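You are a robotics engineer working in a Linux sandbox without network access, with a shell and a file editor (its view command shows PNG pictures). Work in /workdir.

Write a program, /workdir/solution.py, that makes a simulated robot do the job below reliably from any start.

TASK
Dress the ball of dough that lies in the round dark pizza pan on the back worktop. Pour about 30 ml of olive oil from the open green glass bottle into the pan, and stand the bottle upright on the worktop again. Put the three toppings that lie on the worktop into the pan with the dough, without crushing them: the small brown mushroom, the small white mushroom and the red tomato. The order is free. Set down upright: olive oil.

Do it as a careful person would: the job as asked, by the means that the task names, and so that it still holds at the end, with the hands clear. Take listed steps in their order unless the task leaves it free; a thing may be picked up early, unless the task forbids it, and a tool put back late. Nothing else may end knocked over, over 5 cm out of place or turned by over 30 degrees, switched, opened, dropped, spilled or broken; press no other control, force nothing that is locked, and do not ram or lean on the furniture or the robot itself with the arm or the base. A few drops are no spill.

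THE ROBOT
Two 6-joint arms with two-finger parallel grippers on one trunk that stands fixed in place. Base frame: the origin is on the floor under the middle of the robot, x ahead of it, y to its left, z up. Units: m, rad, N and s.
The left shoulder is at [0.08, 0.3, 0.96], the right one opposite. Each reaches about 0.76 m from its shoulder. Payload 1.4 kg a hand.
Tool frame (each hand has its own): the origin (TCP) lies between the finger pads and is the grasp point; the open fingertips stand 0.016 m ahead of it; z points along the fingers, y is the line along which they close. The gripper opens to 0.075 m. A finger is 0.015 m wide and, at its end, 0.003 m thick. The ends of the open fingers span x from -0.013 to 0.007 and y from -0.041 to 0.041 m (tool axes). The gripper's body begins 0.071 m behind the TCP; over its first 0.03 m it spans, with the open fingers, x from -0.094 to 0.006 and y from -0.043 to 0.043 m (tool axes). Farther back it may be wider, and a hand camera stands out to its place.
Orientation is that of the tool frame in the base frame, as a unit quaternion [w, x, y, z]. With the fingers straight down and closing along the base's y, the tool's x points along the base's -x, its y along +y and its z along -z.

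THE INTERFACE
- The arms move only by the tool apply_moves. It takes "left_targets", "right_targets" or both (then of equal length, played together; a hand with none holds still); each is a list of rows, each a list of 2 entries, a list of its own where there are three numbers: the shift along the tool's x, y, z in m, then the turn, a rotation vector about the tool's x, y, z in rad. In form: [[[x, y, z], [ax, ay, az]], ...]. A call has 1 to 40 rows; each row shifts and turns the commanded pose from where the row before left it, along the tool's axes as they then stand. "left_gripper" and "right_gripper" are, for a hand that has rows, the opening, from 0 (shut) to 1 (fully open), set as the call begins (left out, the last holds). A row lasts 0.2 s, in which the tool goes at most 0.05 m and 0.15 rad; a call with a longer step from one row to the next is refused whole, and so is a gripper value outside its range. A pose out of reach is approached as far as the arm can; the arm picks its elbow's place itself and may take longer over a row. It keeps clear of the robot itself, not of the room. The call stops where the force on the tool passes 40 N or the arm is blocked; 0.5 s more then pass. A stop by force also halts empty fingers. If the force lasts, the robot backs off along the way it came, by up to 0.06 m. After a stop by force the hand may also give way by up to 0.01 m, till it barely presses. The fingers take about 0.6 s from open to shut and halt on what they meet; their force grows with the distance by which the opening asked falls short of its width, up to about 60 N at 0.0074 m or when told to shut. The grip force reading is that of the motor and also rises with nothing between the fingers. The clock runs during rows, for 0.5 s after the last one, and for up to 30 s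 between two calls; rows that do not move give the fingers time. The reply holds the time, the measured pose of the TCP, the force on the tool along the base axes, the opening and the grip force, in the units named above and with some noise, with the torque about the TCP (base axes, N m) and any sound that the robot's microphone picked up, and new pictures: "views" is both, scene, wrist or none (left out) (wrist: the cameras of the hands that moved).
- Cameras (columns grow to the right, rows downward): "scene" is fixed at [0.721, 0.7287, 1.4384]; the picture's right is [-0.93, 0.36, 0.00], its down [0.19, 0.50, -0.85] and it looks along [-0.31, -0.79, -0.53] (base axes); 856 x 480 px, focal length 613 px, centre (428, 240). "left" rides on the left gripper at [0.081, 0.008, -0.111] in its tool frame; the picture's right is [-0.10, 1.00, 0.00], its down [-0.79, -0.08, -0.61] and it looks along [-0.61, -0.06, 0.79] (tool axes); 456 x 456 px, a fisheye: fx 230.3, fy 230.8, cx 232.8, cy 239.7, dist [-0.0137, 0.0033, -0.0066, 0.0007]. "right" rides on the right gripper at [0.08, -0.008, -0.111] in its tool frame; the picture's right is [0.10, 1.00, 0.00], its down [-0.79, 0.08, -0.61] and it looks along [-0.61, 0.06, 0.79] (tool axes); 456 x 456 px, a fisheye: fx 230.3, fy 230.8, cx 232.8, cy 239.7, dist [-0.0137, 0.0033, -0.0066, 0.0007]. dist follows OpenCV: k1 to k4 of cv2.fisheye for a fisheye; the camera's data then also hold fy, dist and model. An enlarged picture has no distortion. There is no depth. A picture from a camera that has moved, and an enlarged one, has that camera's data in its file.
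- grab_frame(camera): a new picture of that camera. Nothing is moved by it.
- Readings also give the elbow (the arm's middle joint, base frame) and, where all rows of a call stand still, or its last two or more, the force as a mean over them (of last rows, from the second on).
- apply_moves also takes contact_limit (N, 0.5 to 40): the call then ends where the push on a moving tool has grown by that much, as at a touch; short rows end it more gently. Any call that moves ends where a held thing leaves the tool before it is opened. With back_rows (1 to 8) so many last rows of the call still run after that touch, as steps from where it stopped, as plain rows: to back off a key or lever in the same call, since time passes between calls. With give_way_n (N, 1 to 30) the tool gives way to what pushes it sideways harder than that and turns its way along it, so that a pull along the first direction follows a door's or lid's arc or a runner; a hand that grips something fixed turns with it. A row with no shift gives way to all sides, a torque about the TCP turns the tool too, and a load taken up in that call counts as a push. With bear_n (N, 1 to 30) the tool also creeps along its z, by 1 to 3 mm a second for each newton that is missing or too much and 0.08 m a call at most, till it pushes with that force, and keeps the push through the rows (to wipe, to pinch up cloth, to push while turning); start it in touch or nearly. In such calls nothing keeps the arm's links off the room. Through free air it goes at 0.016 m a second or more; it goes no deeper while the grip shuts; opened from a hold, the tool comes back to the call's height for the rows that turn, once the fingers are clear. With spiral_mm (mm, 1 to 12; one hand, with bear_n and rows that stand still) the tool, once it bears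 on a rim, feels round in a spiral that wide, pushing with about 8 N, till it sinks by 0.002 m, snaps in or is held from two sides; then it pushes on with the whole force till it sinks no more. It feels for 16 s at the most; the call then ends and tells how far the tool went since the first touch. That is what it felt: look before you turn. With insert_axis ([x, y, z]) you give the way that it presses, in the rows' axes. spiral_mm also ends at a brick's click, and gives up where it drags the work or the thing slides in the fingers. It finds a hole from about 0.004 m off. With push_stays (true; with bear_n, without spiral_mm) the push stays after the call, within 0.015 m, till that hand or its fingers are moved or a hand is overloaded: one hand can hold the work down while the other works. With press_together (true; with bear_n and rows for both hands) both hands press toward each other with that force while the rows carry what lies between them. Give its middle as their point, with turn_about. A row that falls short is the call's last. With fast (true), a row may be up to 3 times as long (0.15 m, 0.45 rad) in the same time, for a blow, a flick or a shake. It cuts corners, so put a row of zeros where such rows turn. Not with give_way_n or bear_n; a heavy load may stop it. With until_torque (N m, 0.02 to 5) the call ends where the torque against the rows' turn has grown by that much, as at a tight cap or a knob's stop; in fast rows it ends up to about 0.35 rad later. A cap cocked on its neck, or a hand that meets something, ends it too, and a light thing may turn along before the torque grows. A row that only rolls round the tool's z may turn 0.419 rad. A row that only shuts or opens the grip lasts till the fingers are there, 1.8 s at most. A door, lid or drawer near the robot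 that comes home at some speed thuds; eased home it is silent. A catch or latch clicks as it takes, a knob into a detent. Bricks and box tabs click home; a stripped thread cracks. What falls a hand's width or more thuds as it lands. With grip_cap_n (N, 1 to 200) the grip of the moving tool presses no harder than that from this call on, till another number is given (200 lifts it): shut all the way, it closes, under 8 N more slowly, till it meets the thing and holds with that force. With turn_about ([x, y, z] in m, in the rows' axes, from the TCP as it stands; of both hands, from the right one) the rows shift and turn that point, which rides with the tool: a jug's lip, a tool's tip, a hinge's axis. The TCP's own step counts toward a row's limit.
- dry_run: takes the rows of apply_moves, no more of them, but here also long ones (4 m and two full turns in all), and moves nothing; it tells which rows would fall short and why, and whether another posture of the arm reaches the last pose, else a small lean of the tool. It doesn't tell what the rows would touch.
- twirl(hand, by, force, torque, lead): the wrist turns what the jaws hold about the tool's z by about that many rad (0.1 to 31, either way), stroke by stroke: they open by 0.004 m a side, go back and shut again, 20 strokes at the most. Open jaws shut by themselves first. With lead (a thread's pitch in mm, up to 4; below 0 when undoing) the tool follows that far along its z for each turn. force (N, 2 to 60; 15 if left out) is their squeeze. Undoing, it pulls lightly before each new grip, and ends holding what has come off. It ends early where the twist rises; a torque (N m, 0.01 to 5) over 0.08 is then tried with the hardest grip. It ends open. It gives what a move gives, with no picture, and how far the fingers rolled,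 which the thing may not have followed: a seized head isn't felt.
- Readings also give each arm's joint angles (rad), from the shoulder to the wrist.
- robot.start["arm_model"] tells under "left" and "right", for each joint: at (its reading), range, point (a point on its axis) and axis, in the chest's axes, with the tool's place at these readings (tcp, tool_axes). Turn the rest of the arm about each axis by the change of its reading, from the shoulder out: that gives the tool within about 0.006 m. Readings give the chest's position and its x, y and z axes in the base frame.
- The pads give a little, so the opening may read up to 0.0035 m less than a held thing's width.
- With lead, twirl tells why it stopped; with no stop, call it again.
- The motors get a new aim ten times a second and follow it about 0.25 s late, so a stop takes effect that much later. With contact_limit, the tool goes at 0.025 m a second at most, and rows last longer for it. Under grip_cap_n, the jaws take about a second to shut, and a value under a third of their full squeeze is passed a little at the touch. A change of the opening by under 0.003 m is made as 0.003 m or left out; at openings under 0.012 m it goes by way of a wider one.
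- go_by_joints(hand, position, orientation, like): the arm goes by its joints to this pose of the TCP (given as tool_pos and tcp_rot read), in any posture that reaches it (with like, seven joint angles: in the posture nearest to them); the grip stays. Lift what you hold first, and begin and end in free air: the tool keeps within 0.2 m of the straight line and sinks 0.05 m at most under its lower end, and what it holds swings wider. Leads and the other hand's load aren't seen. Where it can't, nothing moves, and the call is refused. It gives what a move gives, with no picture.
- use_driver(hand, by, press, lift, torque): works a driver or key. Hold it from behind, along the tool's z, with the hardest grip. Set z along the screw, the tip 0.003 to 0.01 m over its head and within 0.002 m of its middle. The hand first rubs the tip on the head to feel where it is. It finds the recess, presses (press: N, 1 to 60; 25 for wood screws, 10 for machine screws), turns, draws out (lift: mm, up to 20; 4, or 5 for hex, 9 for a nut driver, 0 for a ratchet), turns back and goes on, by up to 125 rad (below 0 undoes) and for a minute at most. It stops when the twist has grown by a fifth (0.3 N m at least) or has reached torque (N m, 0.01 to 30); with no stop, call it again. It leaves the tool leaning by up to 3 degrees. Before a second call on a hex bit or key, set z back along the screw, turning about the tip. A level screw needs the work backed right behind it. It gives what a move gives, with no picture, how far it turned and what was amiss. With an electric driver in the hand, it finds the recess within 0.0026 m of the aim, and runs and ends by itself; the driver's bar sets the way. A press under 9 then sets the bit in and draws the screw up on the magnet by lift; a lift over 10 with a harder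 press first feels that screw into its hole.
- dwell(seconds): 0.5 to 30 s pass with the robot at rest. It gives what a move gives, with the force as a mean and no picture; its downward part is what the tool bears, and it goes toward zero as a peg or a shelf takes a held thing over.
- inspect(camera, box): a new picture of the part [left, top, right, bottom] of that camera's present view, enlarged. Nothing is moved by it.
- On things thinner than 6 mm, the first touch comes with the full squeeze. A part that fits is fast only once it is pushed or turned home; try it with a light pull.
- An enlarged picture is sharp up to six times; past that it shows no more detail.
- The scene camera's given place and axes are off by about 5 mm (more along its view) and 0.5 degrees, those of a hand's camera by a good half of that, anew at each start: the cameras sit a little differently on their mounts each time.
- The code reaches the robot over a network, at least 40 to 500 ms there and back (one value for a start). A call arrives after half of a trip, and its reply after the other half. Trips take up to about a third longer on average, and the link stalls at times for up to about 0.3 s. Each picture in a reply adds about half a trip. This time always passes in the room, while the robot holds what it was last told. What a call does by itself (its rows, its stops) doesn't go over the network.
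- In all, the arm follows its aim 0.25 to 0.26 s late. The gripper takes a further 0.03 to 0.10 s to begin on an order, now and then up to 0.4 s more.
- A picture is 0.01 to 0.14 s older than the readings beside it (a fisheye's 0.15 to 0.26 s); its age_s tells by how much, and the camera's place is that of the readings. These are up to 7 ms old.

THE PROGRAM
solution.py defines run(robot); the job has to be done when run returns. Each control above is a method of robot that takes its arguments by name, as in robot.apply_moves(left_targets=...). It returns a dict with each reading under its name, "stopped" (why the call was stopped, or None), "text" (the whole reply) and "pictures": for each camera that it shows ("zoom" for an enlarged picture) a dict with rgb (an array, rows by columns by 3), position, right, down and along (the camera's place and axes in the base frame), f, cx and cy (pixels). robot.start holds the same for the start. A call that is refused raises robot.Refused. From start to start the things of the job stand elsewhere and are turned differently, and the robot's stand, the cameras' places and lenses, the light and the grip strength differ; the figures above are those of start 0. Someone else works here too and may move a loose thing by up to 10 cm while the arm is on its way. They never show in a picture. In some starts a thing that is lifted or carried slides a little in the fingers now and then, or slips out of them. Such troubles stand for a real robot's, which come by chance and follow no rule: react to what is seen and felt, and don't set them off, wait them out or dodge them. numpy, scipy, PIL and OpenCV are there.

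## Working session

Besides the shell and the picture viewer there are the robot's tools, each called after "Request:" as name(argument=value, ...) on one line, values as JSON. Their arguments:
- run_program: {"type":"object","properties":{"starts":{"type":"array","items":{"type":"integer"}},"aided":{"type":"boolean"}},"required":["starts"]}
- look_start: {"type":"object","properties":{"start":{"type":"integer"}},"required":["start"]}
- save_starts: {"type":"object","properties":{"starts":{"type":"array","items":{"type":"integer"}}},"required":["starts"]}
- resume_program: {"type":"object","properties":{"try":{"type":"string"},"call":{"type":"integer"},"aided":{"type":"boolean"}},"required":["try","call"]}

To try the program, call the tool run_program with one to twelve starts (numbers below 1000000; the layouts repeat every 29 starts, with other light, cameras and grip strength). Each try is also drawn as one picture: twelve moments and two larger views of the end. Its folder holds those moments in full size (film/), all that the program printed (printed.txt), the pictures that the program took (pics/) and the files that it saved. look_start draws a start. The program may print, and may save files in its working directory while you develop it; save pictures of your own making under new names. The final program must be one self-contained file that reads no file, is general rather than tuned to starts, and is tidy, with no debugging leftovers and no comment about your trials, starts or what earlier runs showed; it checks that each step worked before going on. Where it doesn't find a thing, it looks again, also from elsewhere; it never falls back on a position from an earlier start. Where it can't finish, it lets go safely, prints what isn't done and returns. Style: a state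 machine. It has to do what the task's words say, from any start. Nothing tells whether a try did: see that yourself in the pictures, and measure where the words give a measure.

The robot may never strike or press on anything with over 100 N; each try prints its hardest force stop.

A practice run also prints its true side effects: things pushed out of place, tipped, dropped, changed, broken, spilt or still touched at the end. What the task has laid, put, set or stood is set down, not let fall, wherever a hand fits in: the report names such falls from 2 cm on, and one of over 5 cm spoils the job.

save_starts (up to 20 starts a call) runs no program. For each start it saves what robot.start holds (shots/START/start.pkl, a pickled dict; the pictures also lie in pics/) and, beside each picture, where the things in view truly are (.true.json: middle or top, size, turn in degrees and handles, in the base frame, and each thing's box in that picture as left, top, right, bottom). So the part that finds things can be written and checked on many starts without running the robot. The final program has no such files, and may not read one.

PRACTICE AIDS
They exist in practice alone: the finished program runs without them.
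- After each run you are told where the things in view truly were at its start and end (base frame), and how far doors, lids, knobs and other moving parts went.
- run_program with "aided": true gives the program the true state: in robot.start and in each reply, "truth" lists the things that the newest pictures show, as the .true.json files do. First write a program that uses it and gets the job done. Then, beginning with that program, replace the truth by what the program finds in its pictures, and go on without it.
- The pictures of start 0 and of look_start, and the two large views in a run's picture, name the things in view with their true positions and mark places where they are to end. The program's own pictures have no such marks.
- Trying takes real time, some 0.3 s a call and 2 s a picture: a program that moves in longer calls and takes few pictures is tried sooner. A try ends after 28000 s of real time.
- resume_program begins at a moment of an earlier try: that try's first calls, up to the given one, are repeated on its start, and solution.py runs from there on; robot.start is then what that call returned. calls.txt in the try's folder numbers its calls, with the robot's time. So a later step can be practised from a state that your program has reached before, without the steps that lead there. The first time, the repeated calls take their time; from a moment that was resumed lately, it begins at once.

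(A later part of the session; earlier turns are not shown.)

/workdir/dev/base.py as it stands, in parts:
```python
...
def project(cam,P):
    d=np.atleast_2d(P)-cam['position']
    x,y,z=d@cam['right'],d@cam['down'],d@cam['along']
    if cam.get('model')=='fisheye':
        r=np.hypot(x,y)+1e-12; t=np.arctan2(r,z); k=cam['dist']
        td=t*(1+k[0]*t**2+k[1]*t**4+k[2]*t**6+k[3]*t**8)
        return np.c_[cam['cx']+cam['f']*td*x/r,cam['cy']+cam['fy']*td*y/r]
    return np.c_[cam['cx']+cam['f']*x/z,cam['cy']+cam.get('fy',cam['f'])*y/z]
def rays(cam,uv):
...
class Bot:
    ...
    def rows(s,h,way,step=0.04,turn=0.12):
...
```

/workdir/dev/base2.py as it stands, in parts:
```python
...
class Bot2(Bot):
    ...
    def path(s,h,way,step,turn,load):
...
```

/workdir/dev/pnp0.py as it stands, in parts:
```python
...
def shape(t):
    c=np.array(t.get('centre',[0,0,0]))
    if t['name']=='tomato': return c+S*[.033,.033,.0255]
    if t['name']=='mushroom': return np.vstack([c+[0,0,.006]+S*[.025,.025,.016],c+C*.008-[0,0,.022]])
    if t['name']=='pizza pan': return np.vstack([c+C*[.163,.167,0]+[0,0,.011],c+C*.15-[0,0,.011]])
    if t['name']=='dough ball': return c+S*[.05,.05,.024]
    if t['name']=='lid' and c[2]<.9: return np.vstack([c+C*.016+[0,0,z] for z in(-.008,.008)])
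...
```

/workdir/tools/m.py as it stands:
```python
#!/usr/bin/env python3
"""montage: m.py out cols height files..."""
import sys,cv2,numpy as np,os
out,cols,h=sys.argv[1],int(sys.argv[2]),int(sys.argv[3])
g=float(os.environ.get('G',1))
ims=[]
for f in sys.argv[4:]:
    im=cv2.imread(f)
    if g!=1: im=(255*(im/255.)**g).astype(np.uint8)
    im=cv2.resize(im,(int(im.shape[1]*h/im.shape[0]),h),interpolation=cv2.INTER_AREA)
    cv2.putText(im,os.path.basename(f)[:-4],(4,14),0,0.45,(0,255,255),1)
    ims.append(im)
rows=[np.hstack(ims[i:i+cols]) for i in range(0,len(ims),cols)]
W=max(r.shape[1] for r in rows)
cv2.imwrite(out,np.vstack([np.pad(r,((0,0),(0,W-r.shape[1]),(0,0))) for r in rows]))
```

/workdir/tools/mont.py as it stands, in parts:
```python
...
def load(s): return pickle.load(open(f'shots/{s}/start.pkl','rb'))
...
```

View /workdir/view/a.png

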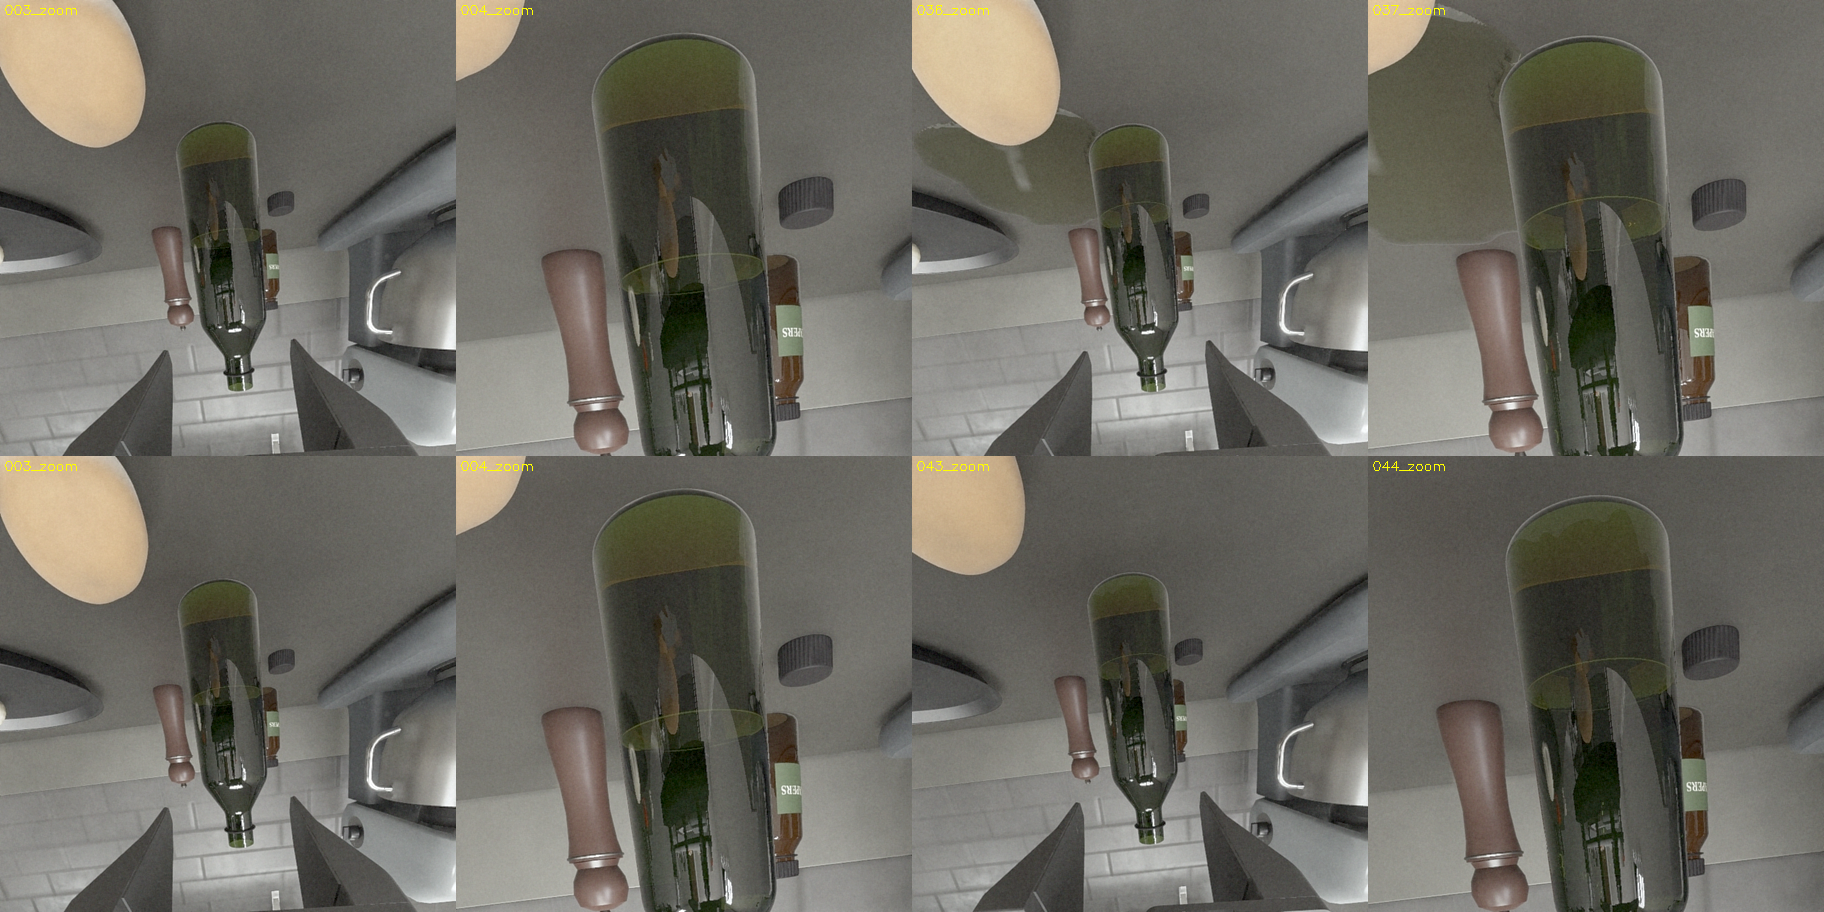

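View /workdir/view/b.png

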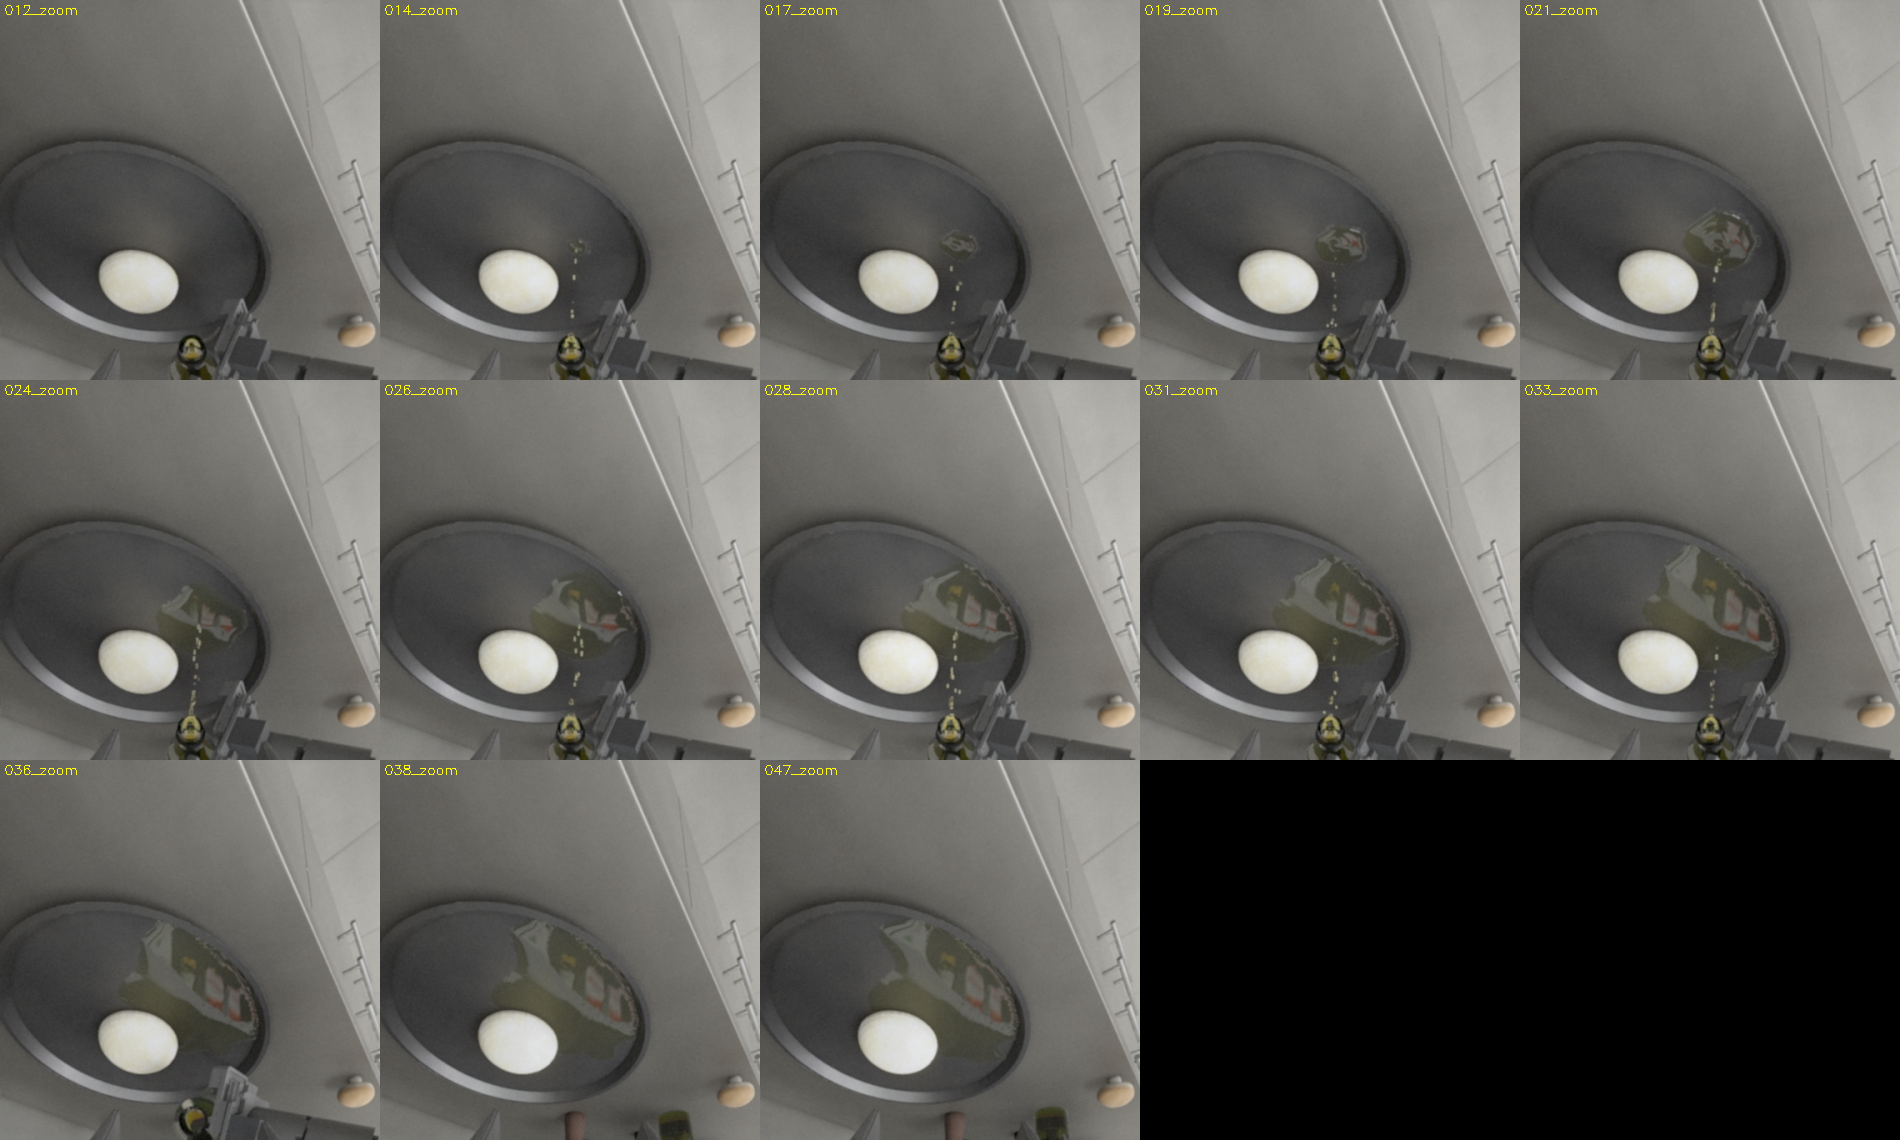

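```bash
cd /workdir; G=0.7 tools/m.py view/a.png 3 600 runs/010_start0/pics/{002,010,037}_left.png runs/011_start10/pics/003_left.png runs/011_start16/pics/003_left.png runs/011_start26/pics/003_left.png; ls runs/011_start10/pics
```

```text
000_left.json
000_left.png
000_right.json
000_right.png
000_scene.json
000_scene.png
001_left.json
001_left.png
001_right.json
001_right.png
001_scene.json
001_scene.png
002_left.json
002_left.png
002_right.json
002_right.png
003_left.json
003_left.png
003_right.json
003_right.png
004_left.json
004_left.png
004_right.json
004_right.png
006_left.json
006_left.png
006_right.json
006_right.png
```

View /workdir/view/a.png

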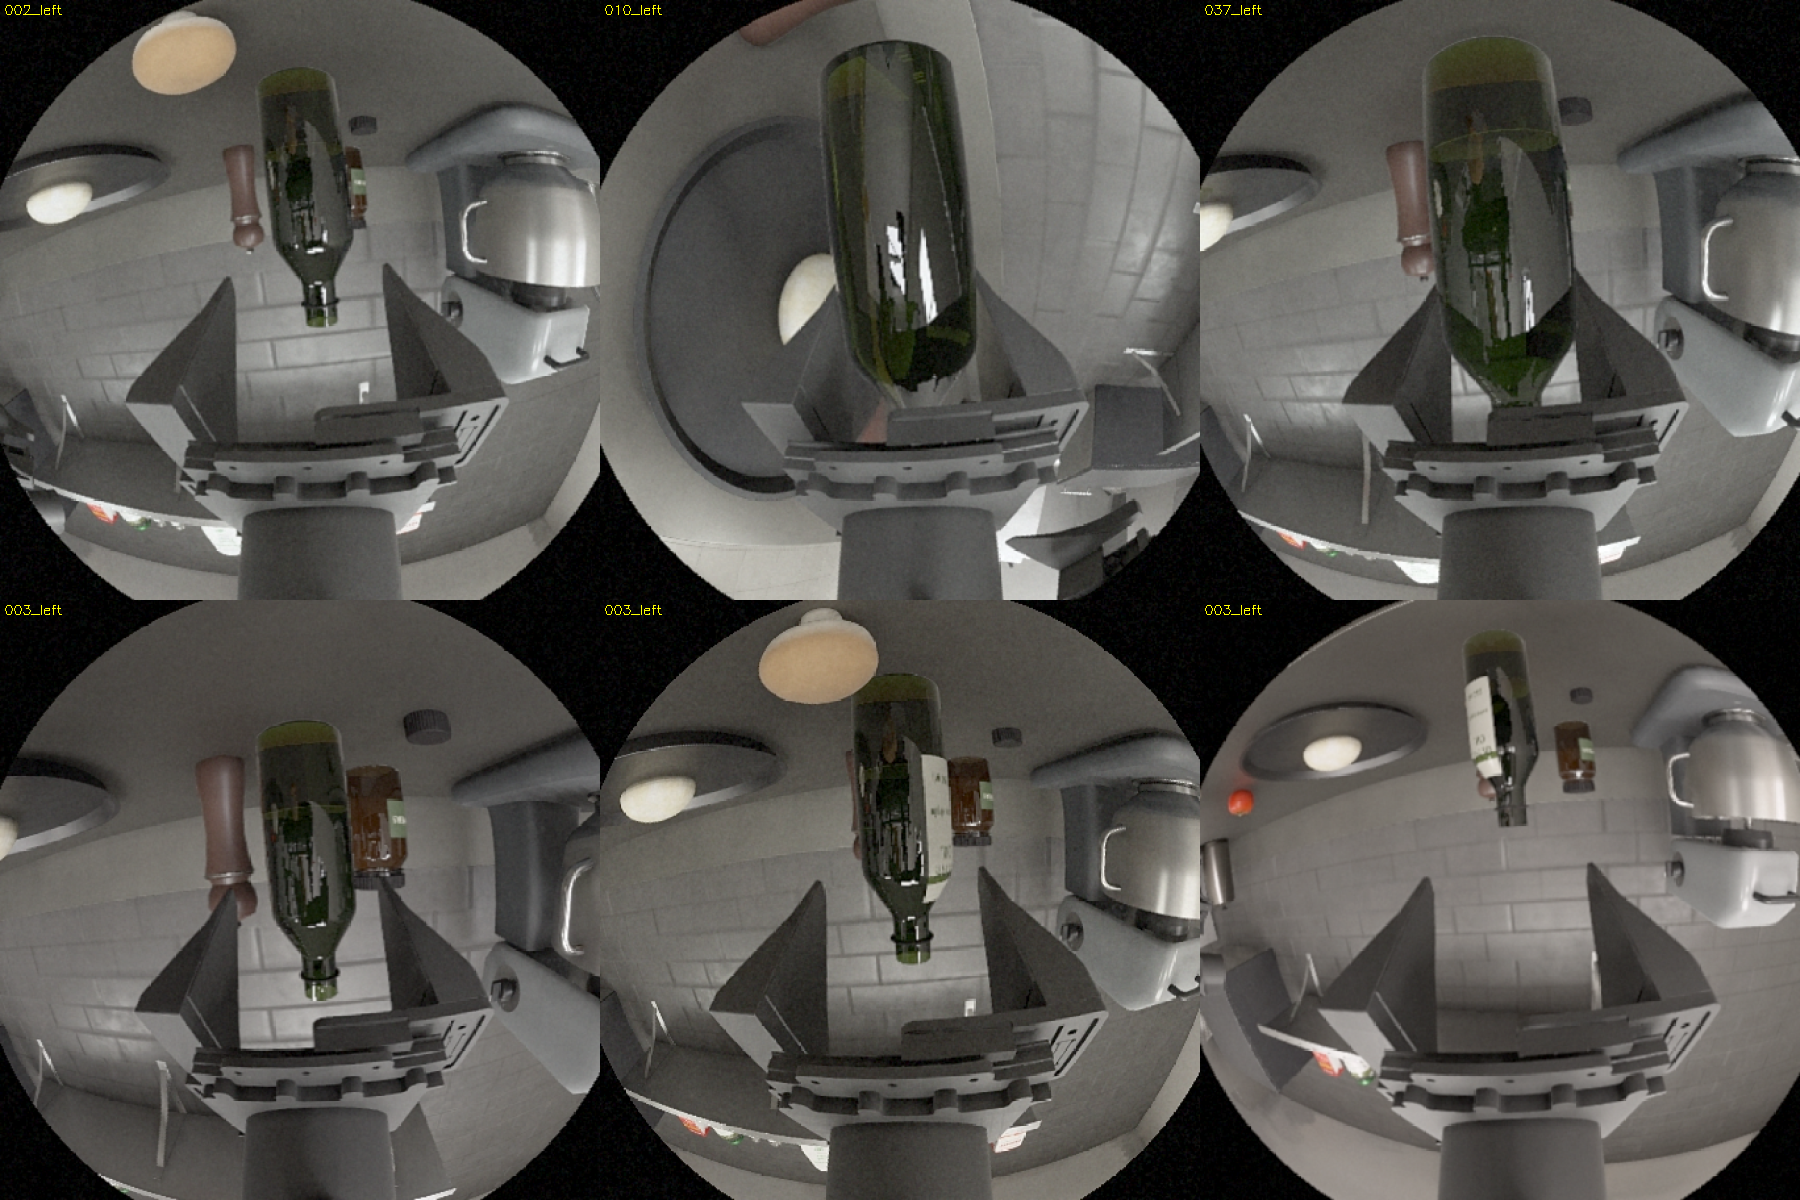

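```bash
cd /workdir; cat tools/lay.py; cat dev/pnp1.py; cat > dev/t1.py <<'E'
import sys;sys.path.insert(0,'dev')
from vis import *
import json,glob
for s in range(29):
    T={}
    for f in glob.glob(f'shots/{s}/pics/*.true.json'):
        for t in json.load(open(f))['things']:
            n=t['name']
            if n=='mushroom': n='brown' if t['centre'][1]>0 else 'white'
            if 'centre' in t:T[n]=np.array(t['centre'])
    p=T['pizza pan'][:2]
    print(s,'pan',p,' '.join(f"{n[:5]} {np.round((T[n][:2]-p)*1000).astype(int)}" if n in T else n+' ?' for n in('olive oil bottle','brown','white','tomato')))
for d in sorted(glob.glob('runs/011*')):
    L=pickle.load(open(d+'/log.pkl','rb'));seen={}
    for i,l in enumerate(L):
        for t in l[2].get('truth',[]):
            if 'centre' not in t: continue
            n=t['name']+('+' if t['centre'][1]>0 else '-')
            c=np.array(t['centre'])
            if n in seen and 0.004<np.linalg.norm(seen[n]-c)<0.15 and t['name'] in('mushroom','tomato','olive oil bottle','pizza pan','dough ball'): print(d,i,n,seen[n],c)
            seen[n]=c
E
python3 dev/t1.py
python3 - <<'E'
import cv2,numpy as np
ims=[]
for s in (10,16,26):
  for f in ('001_left','001_right','006_left','006_right'):
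    im=cv2.imread(f'/workdir/runs/011_start{s}/pics/{f}.png');im=(255*(im/255.)**.7).astype(np.uint8)
    ims.append(im[:300])
cv2.imwrite('/workdir/view/a.png',np.vstack([np.hstack(ims[i:i+4]) for i in (0,4,8)]))
E
```

```text
import json,pickle,glob,numpy as np,sys
for s in range(40):
    try: d=pickle.load(open(f'shots/{s}/start.pkl','rb'))
    except: continue
    T={}
    for c in ('scene','left','right'):
        for t in json.load(open(f'shots/{s}/pics/000_{c}.true.json'))['things']:
            k=(t['name'],tuple(t.get('centre',t.get('top'))))
            T.setdefault(k,t)
    print(s,'scene',d['pictures']['scene']['position'],d['pictures']['scene']['along'],d['pictures']['scene']['f'],d['left_tool_pos'],d['right_tool_pos'],d['chest position'])
    print('   ',' | '.join(f"{k[0][:12]} {k[1]} {t.get('yaw','')}" for k,t in T.items() if 'door' not in k[0] and 'drawer' not in k[0] and 'head' not in k[0] and 'beater' not in k[0]))
import sys;sys.path.insert(0,'dev')
from vis import *
out={}
for s in (10,16,26,25,4,18):
    L=pickle.load(open(f'runs/011_start{s}/log.pkl','rb'));T=truth(L)
    for h in('left','right'):
      for i,l in enumerate(L):
        cam=l[2]['pictures'].get(h)
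        if cam is None: continue
        tcp=np.array(l[2][h+'_tool_pos']);Rt=quat2R(l[2][h+'_tcp_rot'])
        M,(LL,a,b)=masks(cam);B={k:blobs(cam,m) for k,m in M.items()};B['dough']=B['white']
        obs=[]
        for k,(r,z) in BALLS.items():
            P=np.r_[T[k][:2],TOP+z];v=P-cam['position'];d=np.linalg.norm(v)
            c=[o for o in B[k] if o['way']@v/d>np.cos(.25) and abs(np.log(r/np.sin(o['ang'])/d))<0.2 and o['fill']>0.85 and o['ratio']>0.5 and np.hypot(*(o['uv']-[233,240]))+o['ang']*230<240]
            if c: obs.append((k,P,r,max(c,key=lambda o:o['way']@v)))
        if len(obs)<2: continue
        def f(x):
            R=rv(x[:3]);pos=tcp+R@(cam['position']-tcp)+x[3:];res=[]
            for k,P,r,o in obs:
                v=P-pos;d=np.linalg.norm(v);res+=list((R@o['way']-v/d)*230)+[(o['ang']-np.arcsin(r/d))*230]
            return np.r_[res,x[3:]/0.015]
        r=least_squares(f,np.zeros(6),loss='soft_l1')
        out[s,h,i]=(moved(cam,r.x,tcp),T,len(obs))
        print(s,h[0],i,f"deg {np.round(np.degrees(r.x[:3]),1)} tool {np.round(np.degrees(Rt.T@r.x[:3]),1)} mm {np.round(r.x[3:]*1e3).astype(int)} rms {np.sqrt(np.mean(r.fun**2)):.1f}",' '.join(f"{k[0]}{r.fun[4*j+3]:+.1f}/{o['ang']*230:.0f}" for j,(k,P,_,o) in enumerate(obs)))
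pickle.dump(out,open('dev/pnp1.pkl','wb'))
0 pan [0.67 0.  ] olive [-84 326] brown [-192  275] white [-201 -258] tomat [ -32 -349]
1 pan [0.57 0.  ] olive [-55 298] brown [-193  205] white [ -33 -291] tomat [  98 -317]
2 pan [0.67 0.  ] olive [-29 248] brown [-166  272] white [-180 -307] tomat [ -60 -322]
3 pan [0.62 0.  ] olive [-52 371] brown [-128  262] white [-134 -262] tomat [  -6 -272]
4 pan [0.57 0.05] olive [-76 366] brown [-147  242] white [ -81 -324] tomat [  28 -324]
5 pan [ 0.62 -0.05] olive [ 13 258] brown [-98 272] white [-160 -272] tomat [ 121 -242]
6 pan [ 0.62 -0.05] olive [-80 308] brown [-184  228] white [-129 -235] tomat [ -21 -331]
7 pan [0.57 0.  ] olive [  5 337] brown [-108  342] white [-195 -236] tomat [ -40 -322]
8 pan [0.67 0.  ] olive [-20 222] brown [-145  286] white [-183 -275] tomat [   0 -277]
9 pan [ 0.57 -0.05] olive [-14 243] brown [-166  293] white [-137 -330] tomat [ -30 -295]
10 pan [0.52 0.  ] olive [ 58 312] brown [-125  236] white [-171 -260] tomat [ 117 -242]
11 pan [0.67 0.  ] olive [-42 352] brown [-187  280] white [-104 -349] tomat [  61 -354]
12 pan [0.62 0.  ] olive [-69 360] brown [-20 230] white [-103 -307] tomat [  17 -344]
13 pan [0.62 0.05] olive [-22 261] brown [-176  304] white [ -69 -281] tomat [  47 -344]
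14 pan [0.57 0.05] olive [ 20 236] brown [-102  329] white [-177 -296] tomat [  75 -259]
15 pan [0.52 0.05] olive [-120  231] brown [-124  344] white [ -86 -295] tomat [ 131 -317]
16 pan [0.57 0.05] olive [-72 282] brown [-163  250] white [-170 -236] tomat [ -16 -345]
17 pan [ 0.57 -0.05] olive [-30 278] brown [-173  272] white [-141 -283] tomat [  22 -250]
18 pan [0.57 0.  ] olive [ 82 316] brown [-63 233] white [-123 -244] tomat [  33 -278]
19 pan [0.57 0.  ] olive [-31 250] brown [-170  220] white [-144 -270] tomat [  55 -325]
20 pan [0.62 0.05] olive [-22 297] brown [-137  306] white [-181 -298] tomat [  31 -303]
21 pan [0.57 0.  ] olive [-106  220] brown [-112  325] white [-168 -244] tomat [  34 -289]
22 pan [0.52 0.  ] olive [-58 342] brown [-99 248] white [-125 -296] tomat [  55 -302]
23 pan [0.52 0.  ] olive [ 12 287] brown [-117  246] white [ -83 -344] tomat [  62 -337]
24 pan [ 0.57 -0.05] olive [  2 225] brown [-133  278] white [-149 -269] tomat [  65 -230]
25 pan [0.62 0.  ] olive [-74 355] brown [-106  265] white [-133 -344] tomat [ 142 -252]
26 pan [ 0.52 -0.05] olive [-121  305] brown [-25 272] white [-185 -219] tomat [ -15 -292]
27 pan [0.57 0.  ] olive [-69 226] brown [-90 314] white [-112 -320] tomat [ 104 -347]
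28 pan [0.52 0.  ] olive [  8 327] brown [-133  268] white [-123 -241] tomat [ 102 -319]
```

View /workdir/view/a.png

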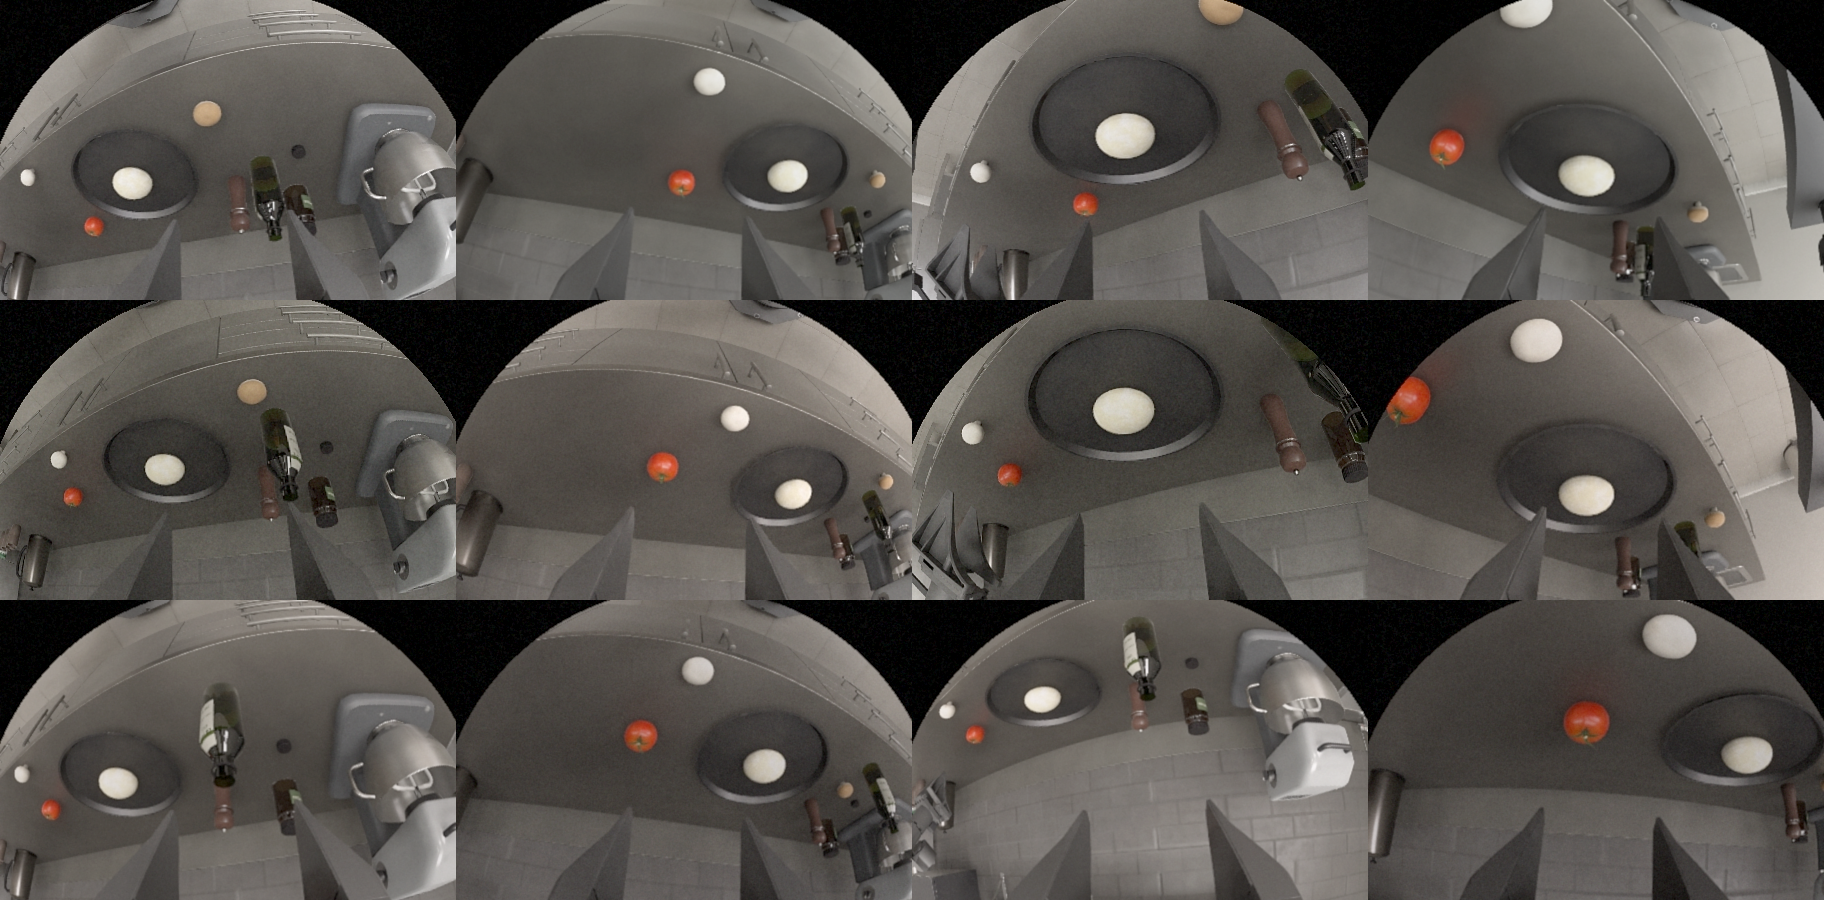

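```bash
cd /workdir; cat > dev/t2.py <<'E'
import sys;sys.path.insert(0,'dev')
from vis import *
C=pickle.load(open('dev/pnp1.pkl','rb'));rows=[]
for key in [(10,'left',1),(10,'right',1),(10,'left',5),(10,'right',5),(16,'left',1),(16,'right',5),(26,'left',1),(26,'right',1),(25,'left',5),(4,'right',5)]:
    cam,T,n=C[key];c=T['pan']
    a0=np.arctan2(*(cam['position'][:2]-c[:2])[::-1])
    a,r=np.meshgrid(a0+np.linspace(-np.pi,np.pi,900),np.linspace(0.20,0.11,180))
    P=np.c_[(c[0]+r*np.cos(a)).ravel(),(c[1]+r*np.sin(a)).ravel(),np.full(a.size,0.842)]
    uv=project(cam,P).astype(np.float32).reshape(*a.shape,2)
    im=cv2.remap(cam['rgb'][...,::-1],uv[...,0],uv[...,1],cv2.INTER_LINEAR).astype(float)
    im=np.clip(im/np.median(im)*110,0,255).astype(np.uint8)
    for rr in (.18,.165,.15): y=int((0.2-rr)/0.09*179);im[y,::12]=(0,0,255)
    cv2.putText(im,str(key),(4,14),0,.5,(0,255,255));rows.append(im)
cv2.imwrite('view/a.png',np.hstack([np.vstack(rows[:5]),np.vstack(rows[5:])]))
E
python3 dev/t2.py
```

```text
(no output)
```

View /workdir/view/a.png

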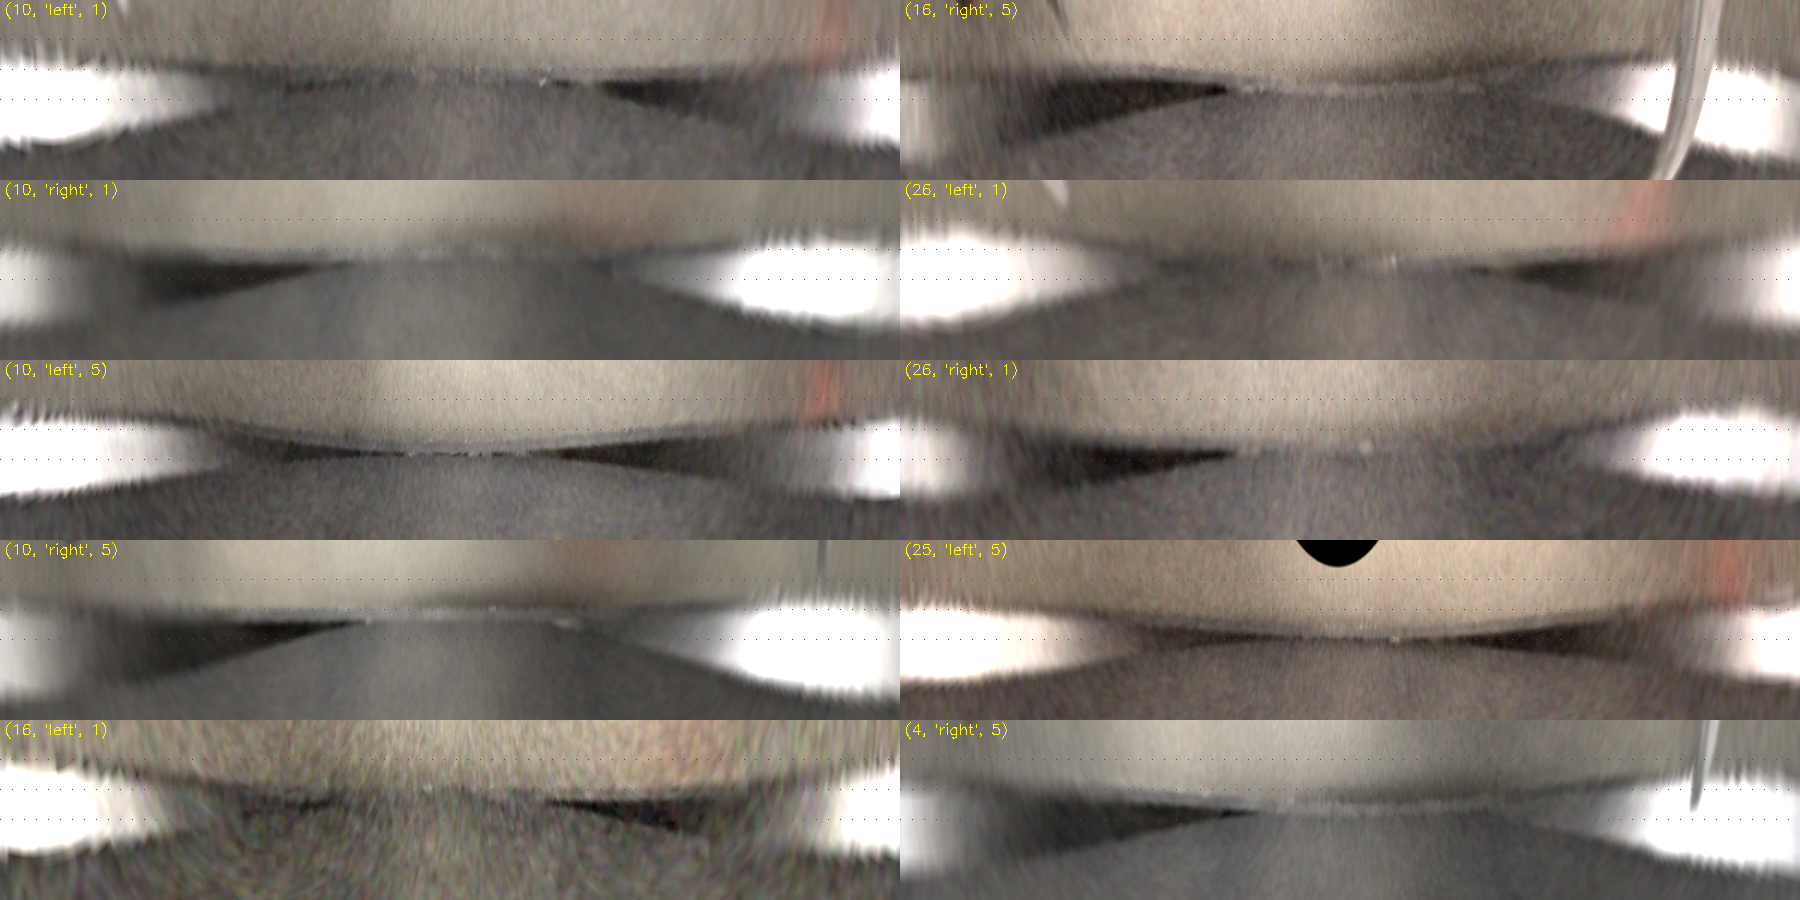

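```bash
cd /workdir; cat > dev/fit.py <<'E'
from vis import *
def unit(v): return v/np.linalg.norm(v,axis=-1,keepdims=True)
def sample(img,uv):
    uv=np.asarray(uv,np.float32);sh=uv.shape[:-1];uv=uv.reshape(-1,sh[-1],2)
    o=cv2.remap(img,uv[...,0],uv[...,1],cv2.INTER_LINEAR,borderMode=cv2.BORDER_REPLICATE)
    return o.reshape(sh+img.shape[2:])
def frame(cam,foot,axis):
    v=cam['position']-foot;e1=unit(v-axis*(v@axis));return e1,np.cross(axis,e1),v@e1,v@axis
def rect(cam,foot,axis,half=0.05,z0=-0.03,z1=0.22,res=0.00025):
    e1,e2,_,_=frame(cam,foot,axis)
    y,z=np.meshgrid(np.arange(-half,half,res),np.arange(z1,z0,-res))
    P=foot+y[...,None]*e2+z[...,None]*axis
    return sample(cam['rgb'],project(cam,P.reshape(-1,3)).reshape(*y.shape,2))
PROFILE=np.array([(0.003,0.031),(0.135,0.031),(0.168,0.012),(0.198,0.012)])
def outline(cam,foot,axis,prof=None):
    """points on the silhouette and the outward normals of the surface there"""
    prof=PROFILE if prof is None else prof
    e1,e2,d,h=frame(cam,foot,axis)
    z=np.linspace(prof[0,0]+.003,prof[-1,0]-.003,36);r=np.interp(z,*prof.T);s=(np.interp(z+.001,*prof.T)-np.interp(z-.001,*prof.T))/.002
    c=(r+s*(h-z))/d;ok=abs(c)<0.95;a=np.arccos(np.clip(c,-1,1))
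    z,r,s,a,ok=np.tile(z,2),np.tile(r,2),np.tile(s,2),np.r_[a,-a],np.tile(ok,2)
    ends=[]
    for (ze,re),sg,n in((prof[0],-1,13),(prof[-1],1,7)):
        ae=np.linspace(-1.1,1.1,n)+(0 if sg*(h-ze)<0 else np.pi)
        rad=np.cos(ae)[:,None]*e1+np.sin(ae)[:,None]*e2
        P=foot+ze*axis+re*rad;N=unit(np.cross(np.cross(axis,rad),P-cam['position']));N*=np.sign((N@axis)*sg)[:,None]
        ends.append((P,N))
    rad=np.cos(a)[:,None]*e1+np.sin(a)[:,None]*e2
    P=(foot+z[:,None]*axis+r[:,None]*rad)[ok];N=unit(rad-s[:,None]*axis)[ok]
    return np.vstack([P]+[e[0] for e in ends]),np.vstack([N]+[e[1] for e in ends])
E
cat > dev/t3.py <<'E'
import sys;sys.path.insert(0,'dev')
from fit import *
ims=[]
for run,idx in (('009',(3,)),('010',(3,))):
    L=pickle.load(open(f'runs/{run}_start0/log.pkl','rb'))
    Z=[l[2]['pictures']['zoom'] for l in L if 'zoom' in l[2]['pictures']]
    cam=Z[0];print({k:v for k,v in cam.items() if k!='rgb'})
    im=cv2.resize(cam['rgb'][...,::-1],None,fx=3,fy=3,interpolation=cv2.INTER_CUBIC)[330:1230,450:900]
    im=(255*(im/255.)**.6).astype(np.uint8)
    for y in range(0,900,60): cv2.putText(im,str((y+330)//3),(0,y),0,.4,(0,255,255));im[y,::6]=(0,255,255)
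    for x in range(0,450,60): cv2.putText(im,str((x+450)//3),(x,10),0,.4,(0,255,255));im[::6,x]=(0,255,255)
    ims.append(im)
cv2.imwrite('view/a.png',np.hstack(ims))
E
python3 dev/t3.py
```

```text
{'position': array([0.3607, 0.3229, 0.9265]), 'right': array([-0.0088,  0.9955,  0.0939]), 'down': array([-0.276 , -0.0926,  0.9566]), 'along': array([ 0.9611, -0.0175,  0.2756]), 'f': 237.4, 'cx': 228.5, 'cy': 381.0, 'age_s': 0.161}
{'position': array([0.3611, 0.3224, 0.9274]), 'right': array([-0.0089,  0.9955,  0.0937]), 'down': array([-0.2759, -0.0924,  0.9567]), 'along': array([ 0.9612, -0.0173,  0.2756]), 'f': 236.0, 'cx': 228.5, 'cy': 382.1, 'age_s': 0.17}
```

View /workdir/view/a.png

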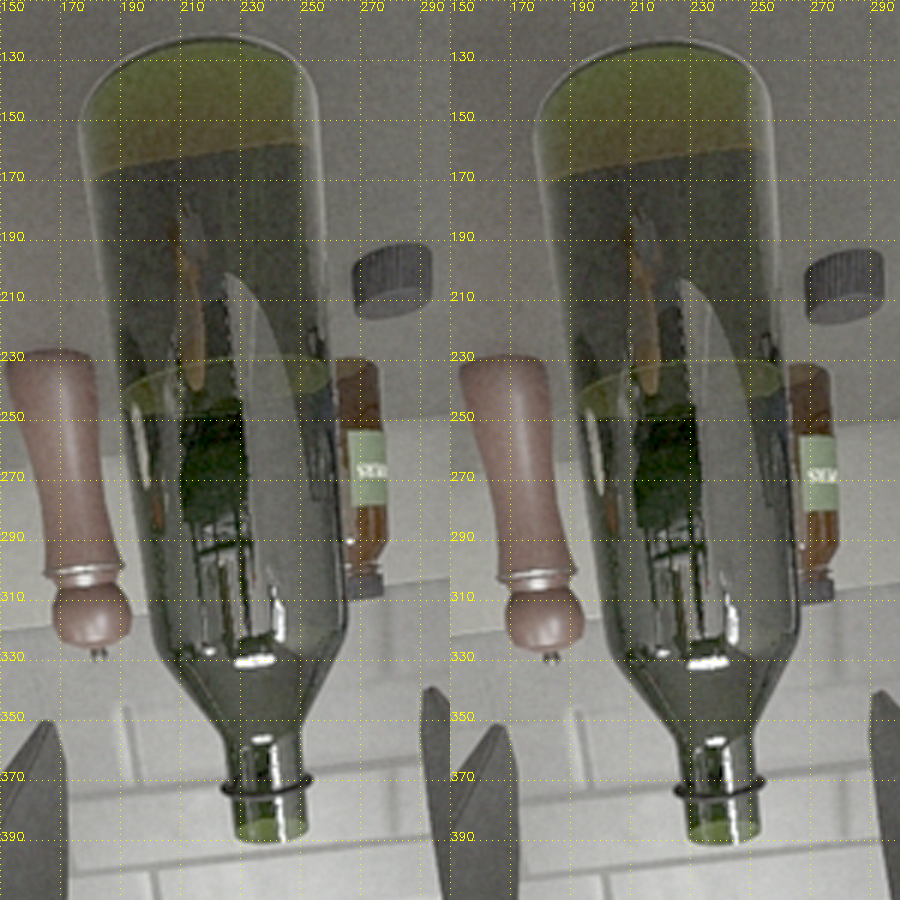

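```bash
cd /workdir; cat > dev/t3.py <<'E'
import sys;sys.path.insert(0,'dev')
from fit import *
L=pickle.load(open(f'runs/009_start0/log.pkl','rb'))
cam=[l[2]['pictures']['zoom'] for l in L if 'zoom' in l[2]['pictures']][0]
side=rays(cam,[(176.3,153),(188.5,245),(199.5,315),(256.3,150),(261,235),(265,312)]);base=rays(cam,[(222,121.7)])[0];top=rays(cam,[(241,390.5)])[0]
def un(x): return np.r_[x[:3]],unit(np.r_[x[3:5],1])
def f(x):
    foot,ax=un(x);v=foot-cam['position']
    res=list(abs(unit(np.cross(side,ax))@v)-0.0305)
    e1,e2,_,_=frame(cam,foot,ax)
    for d,P in((base,foot+e1*0.0295+ax*0.001),(top,foot+ax*0.198+e1*0.0115)):
        w=P-cam['position'];res.append(np.cross(w,d)@e2)
    return np.array(res)*1e3
r=least_squares(f,[0.586,0.326,0.82,0,0]);print(r.x,r.fun)
foot,ax=un(r.x)
im=rect(cam,foot,ax)[...,::-1];im=(255*(im/255.)**.6).astype(np.uint8)
for z in range(0,210,10): y=int((0.22-z/1e3)/0.00025);im[y,::5]=(0,255,255);cv2.putText(im,str(z),(0,y),0,.4,(0,255,255))
for yy in (-31,-20,-12,0,12,20,31): im[::5,int((yy+50)*4)]=(0,255,255)
cv2.imwrite('view/a.png',im)
E
python3 dev/t3.py
```

```text
[0.5839 0.3265 0.8047 0.0788 0.014 ] [-0.2909  0.662  -0.0198 -0.0606  0.1863  0.2269  0.1143 -0.1108]
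```

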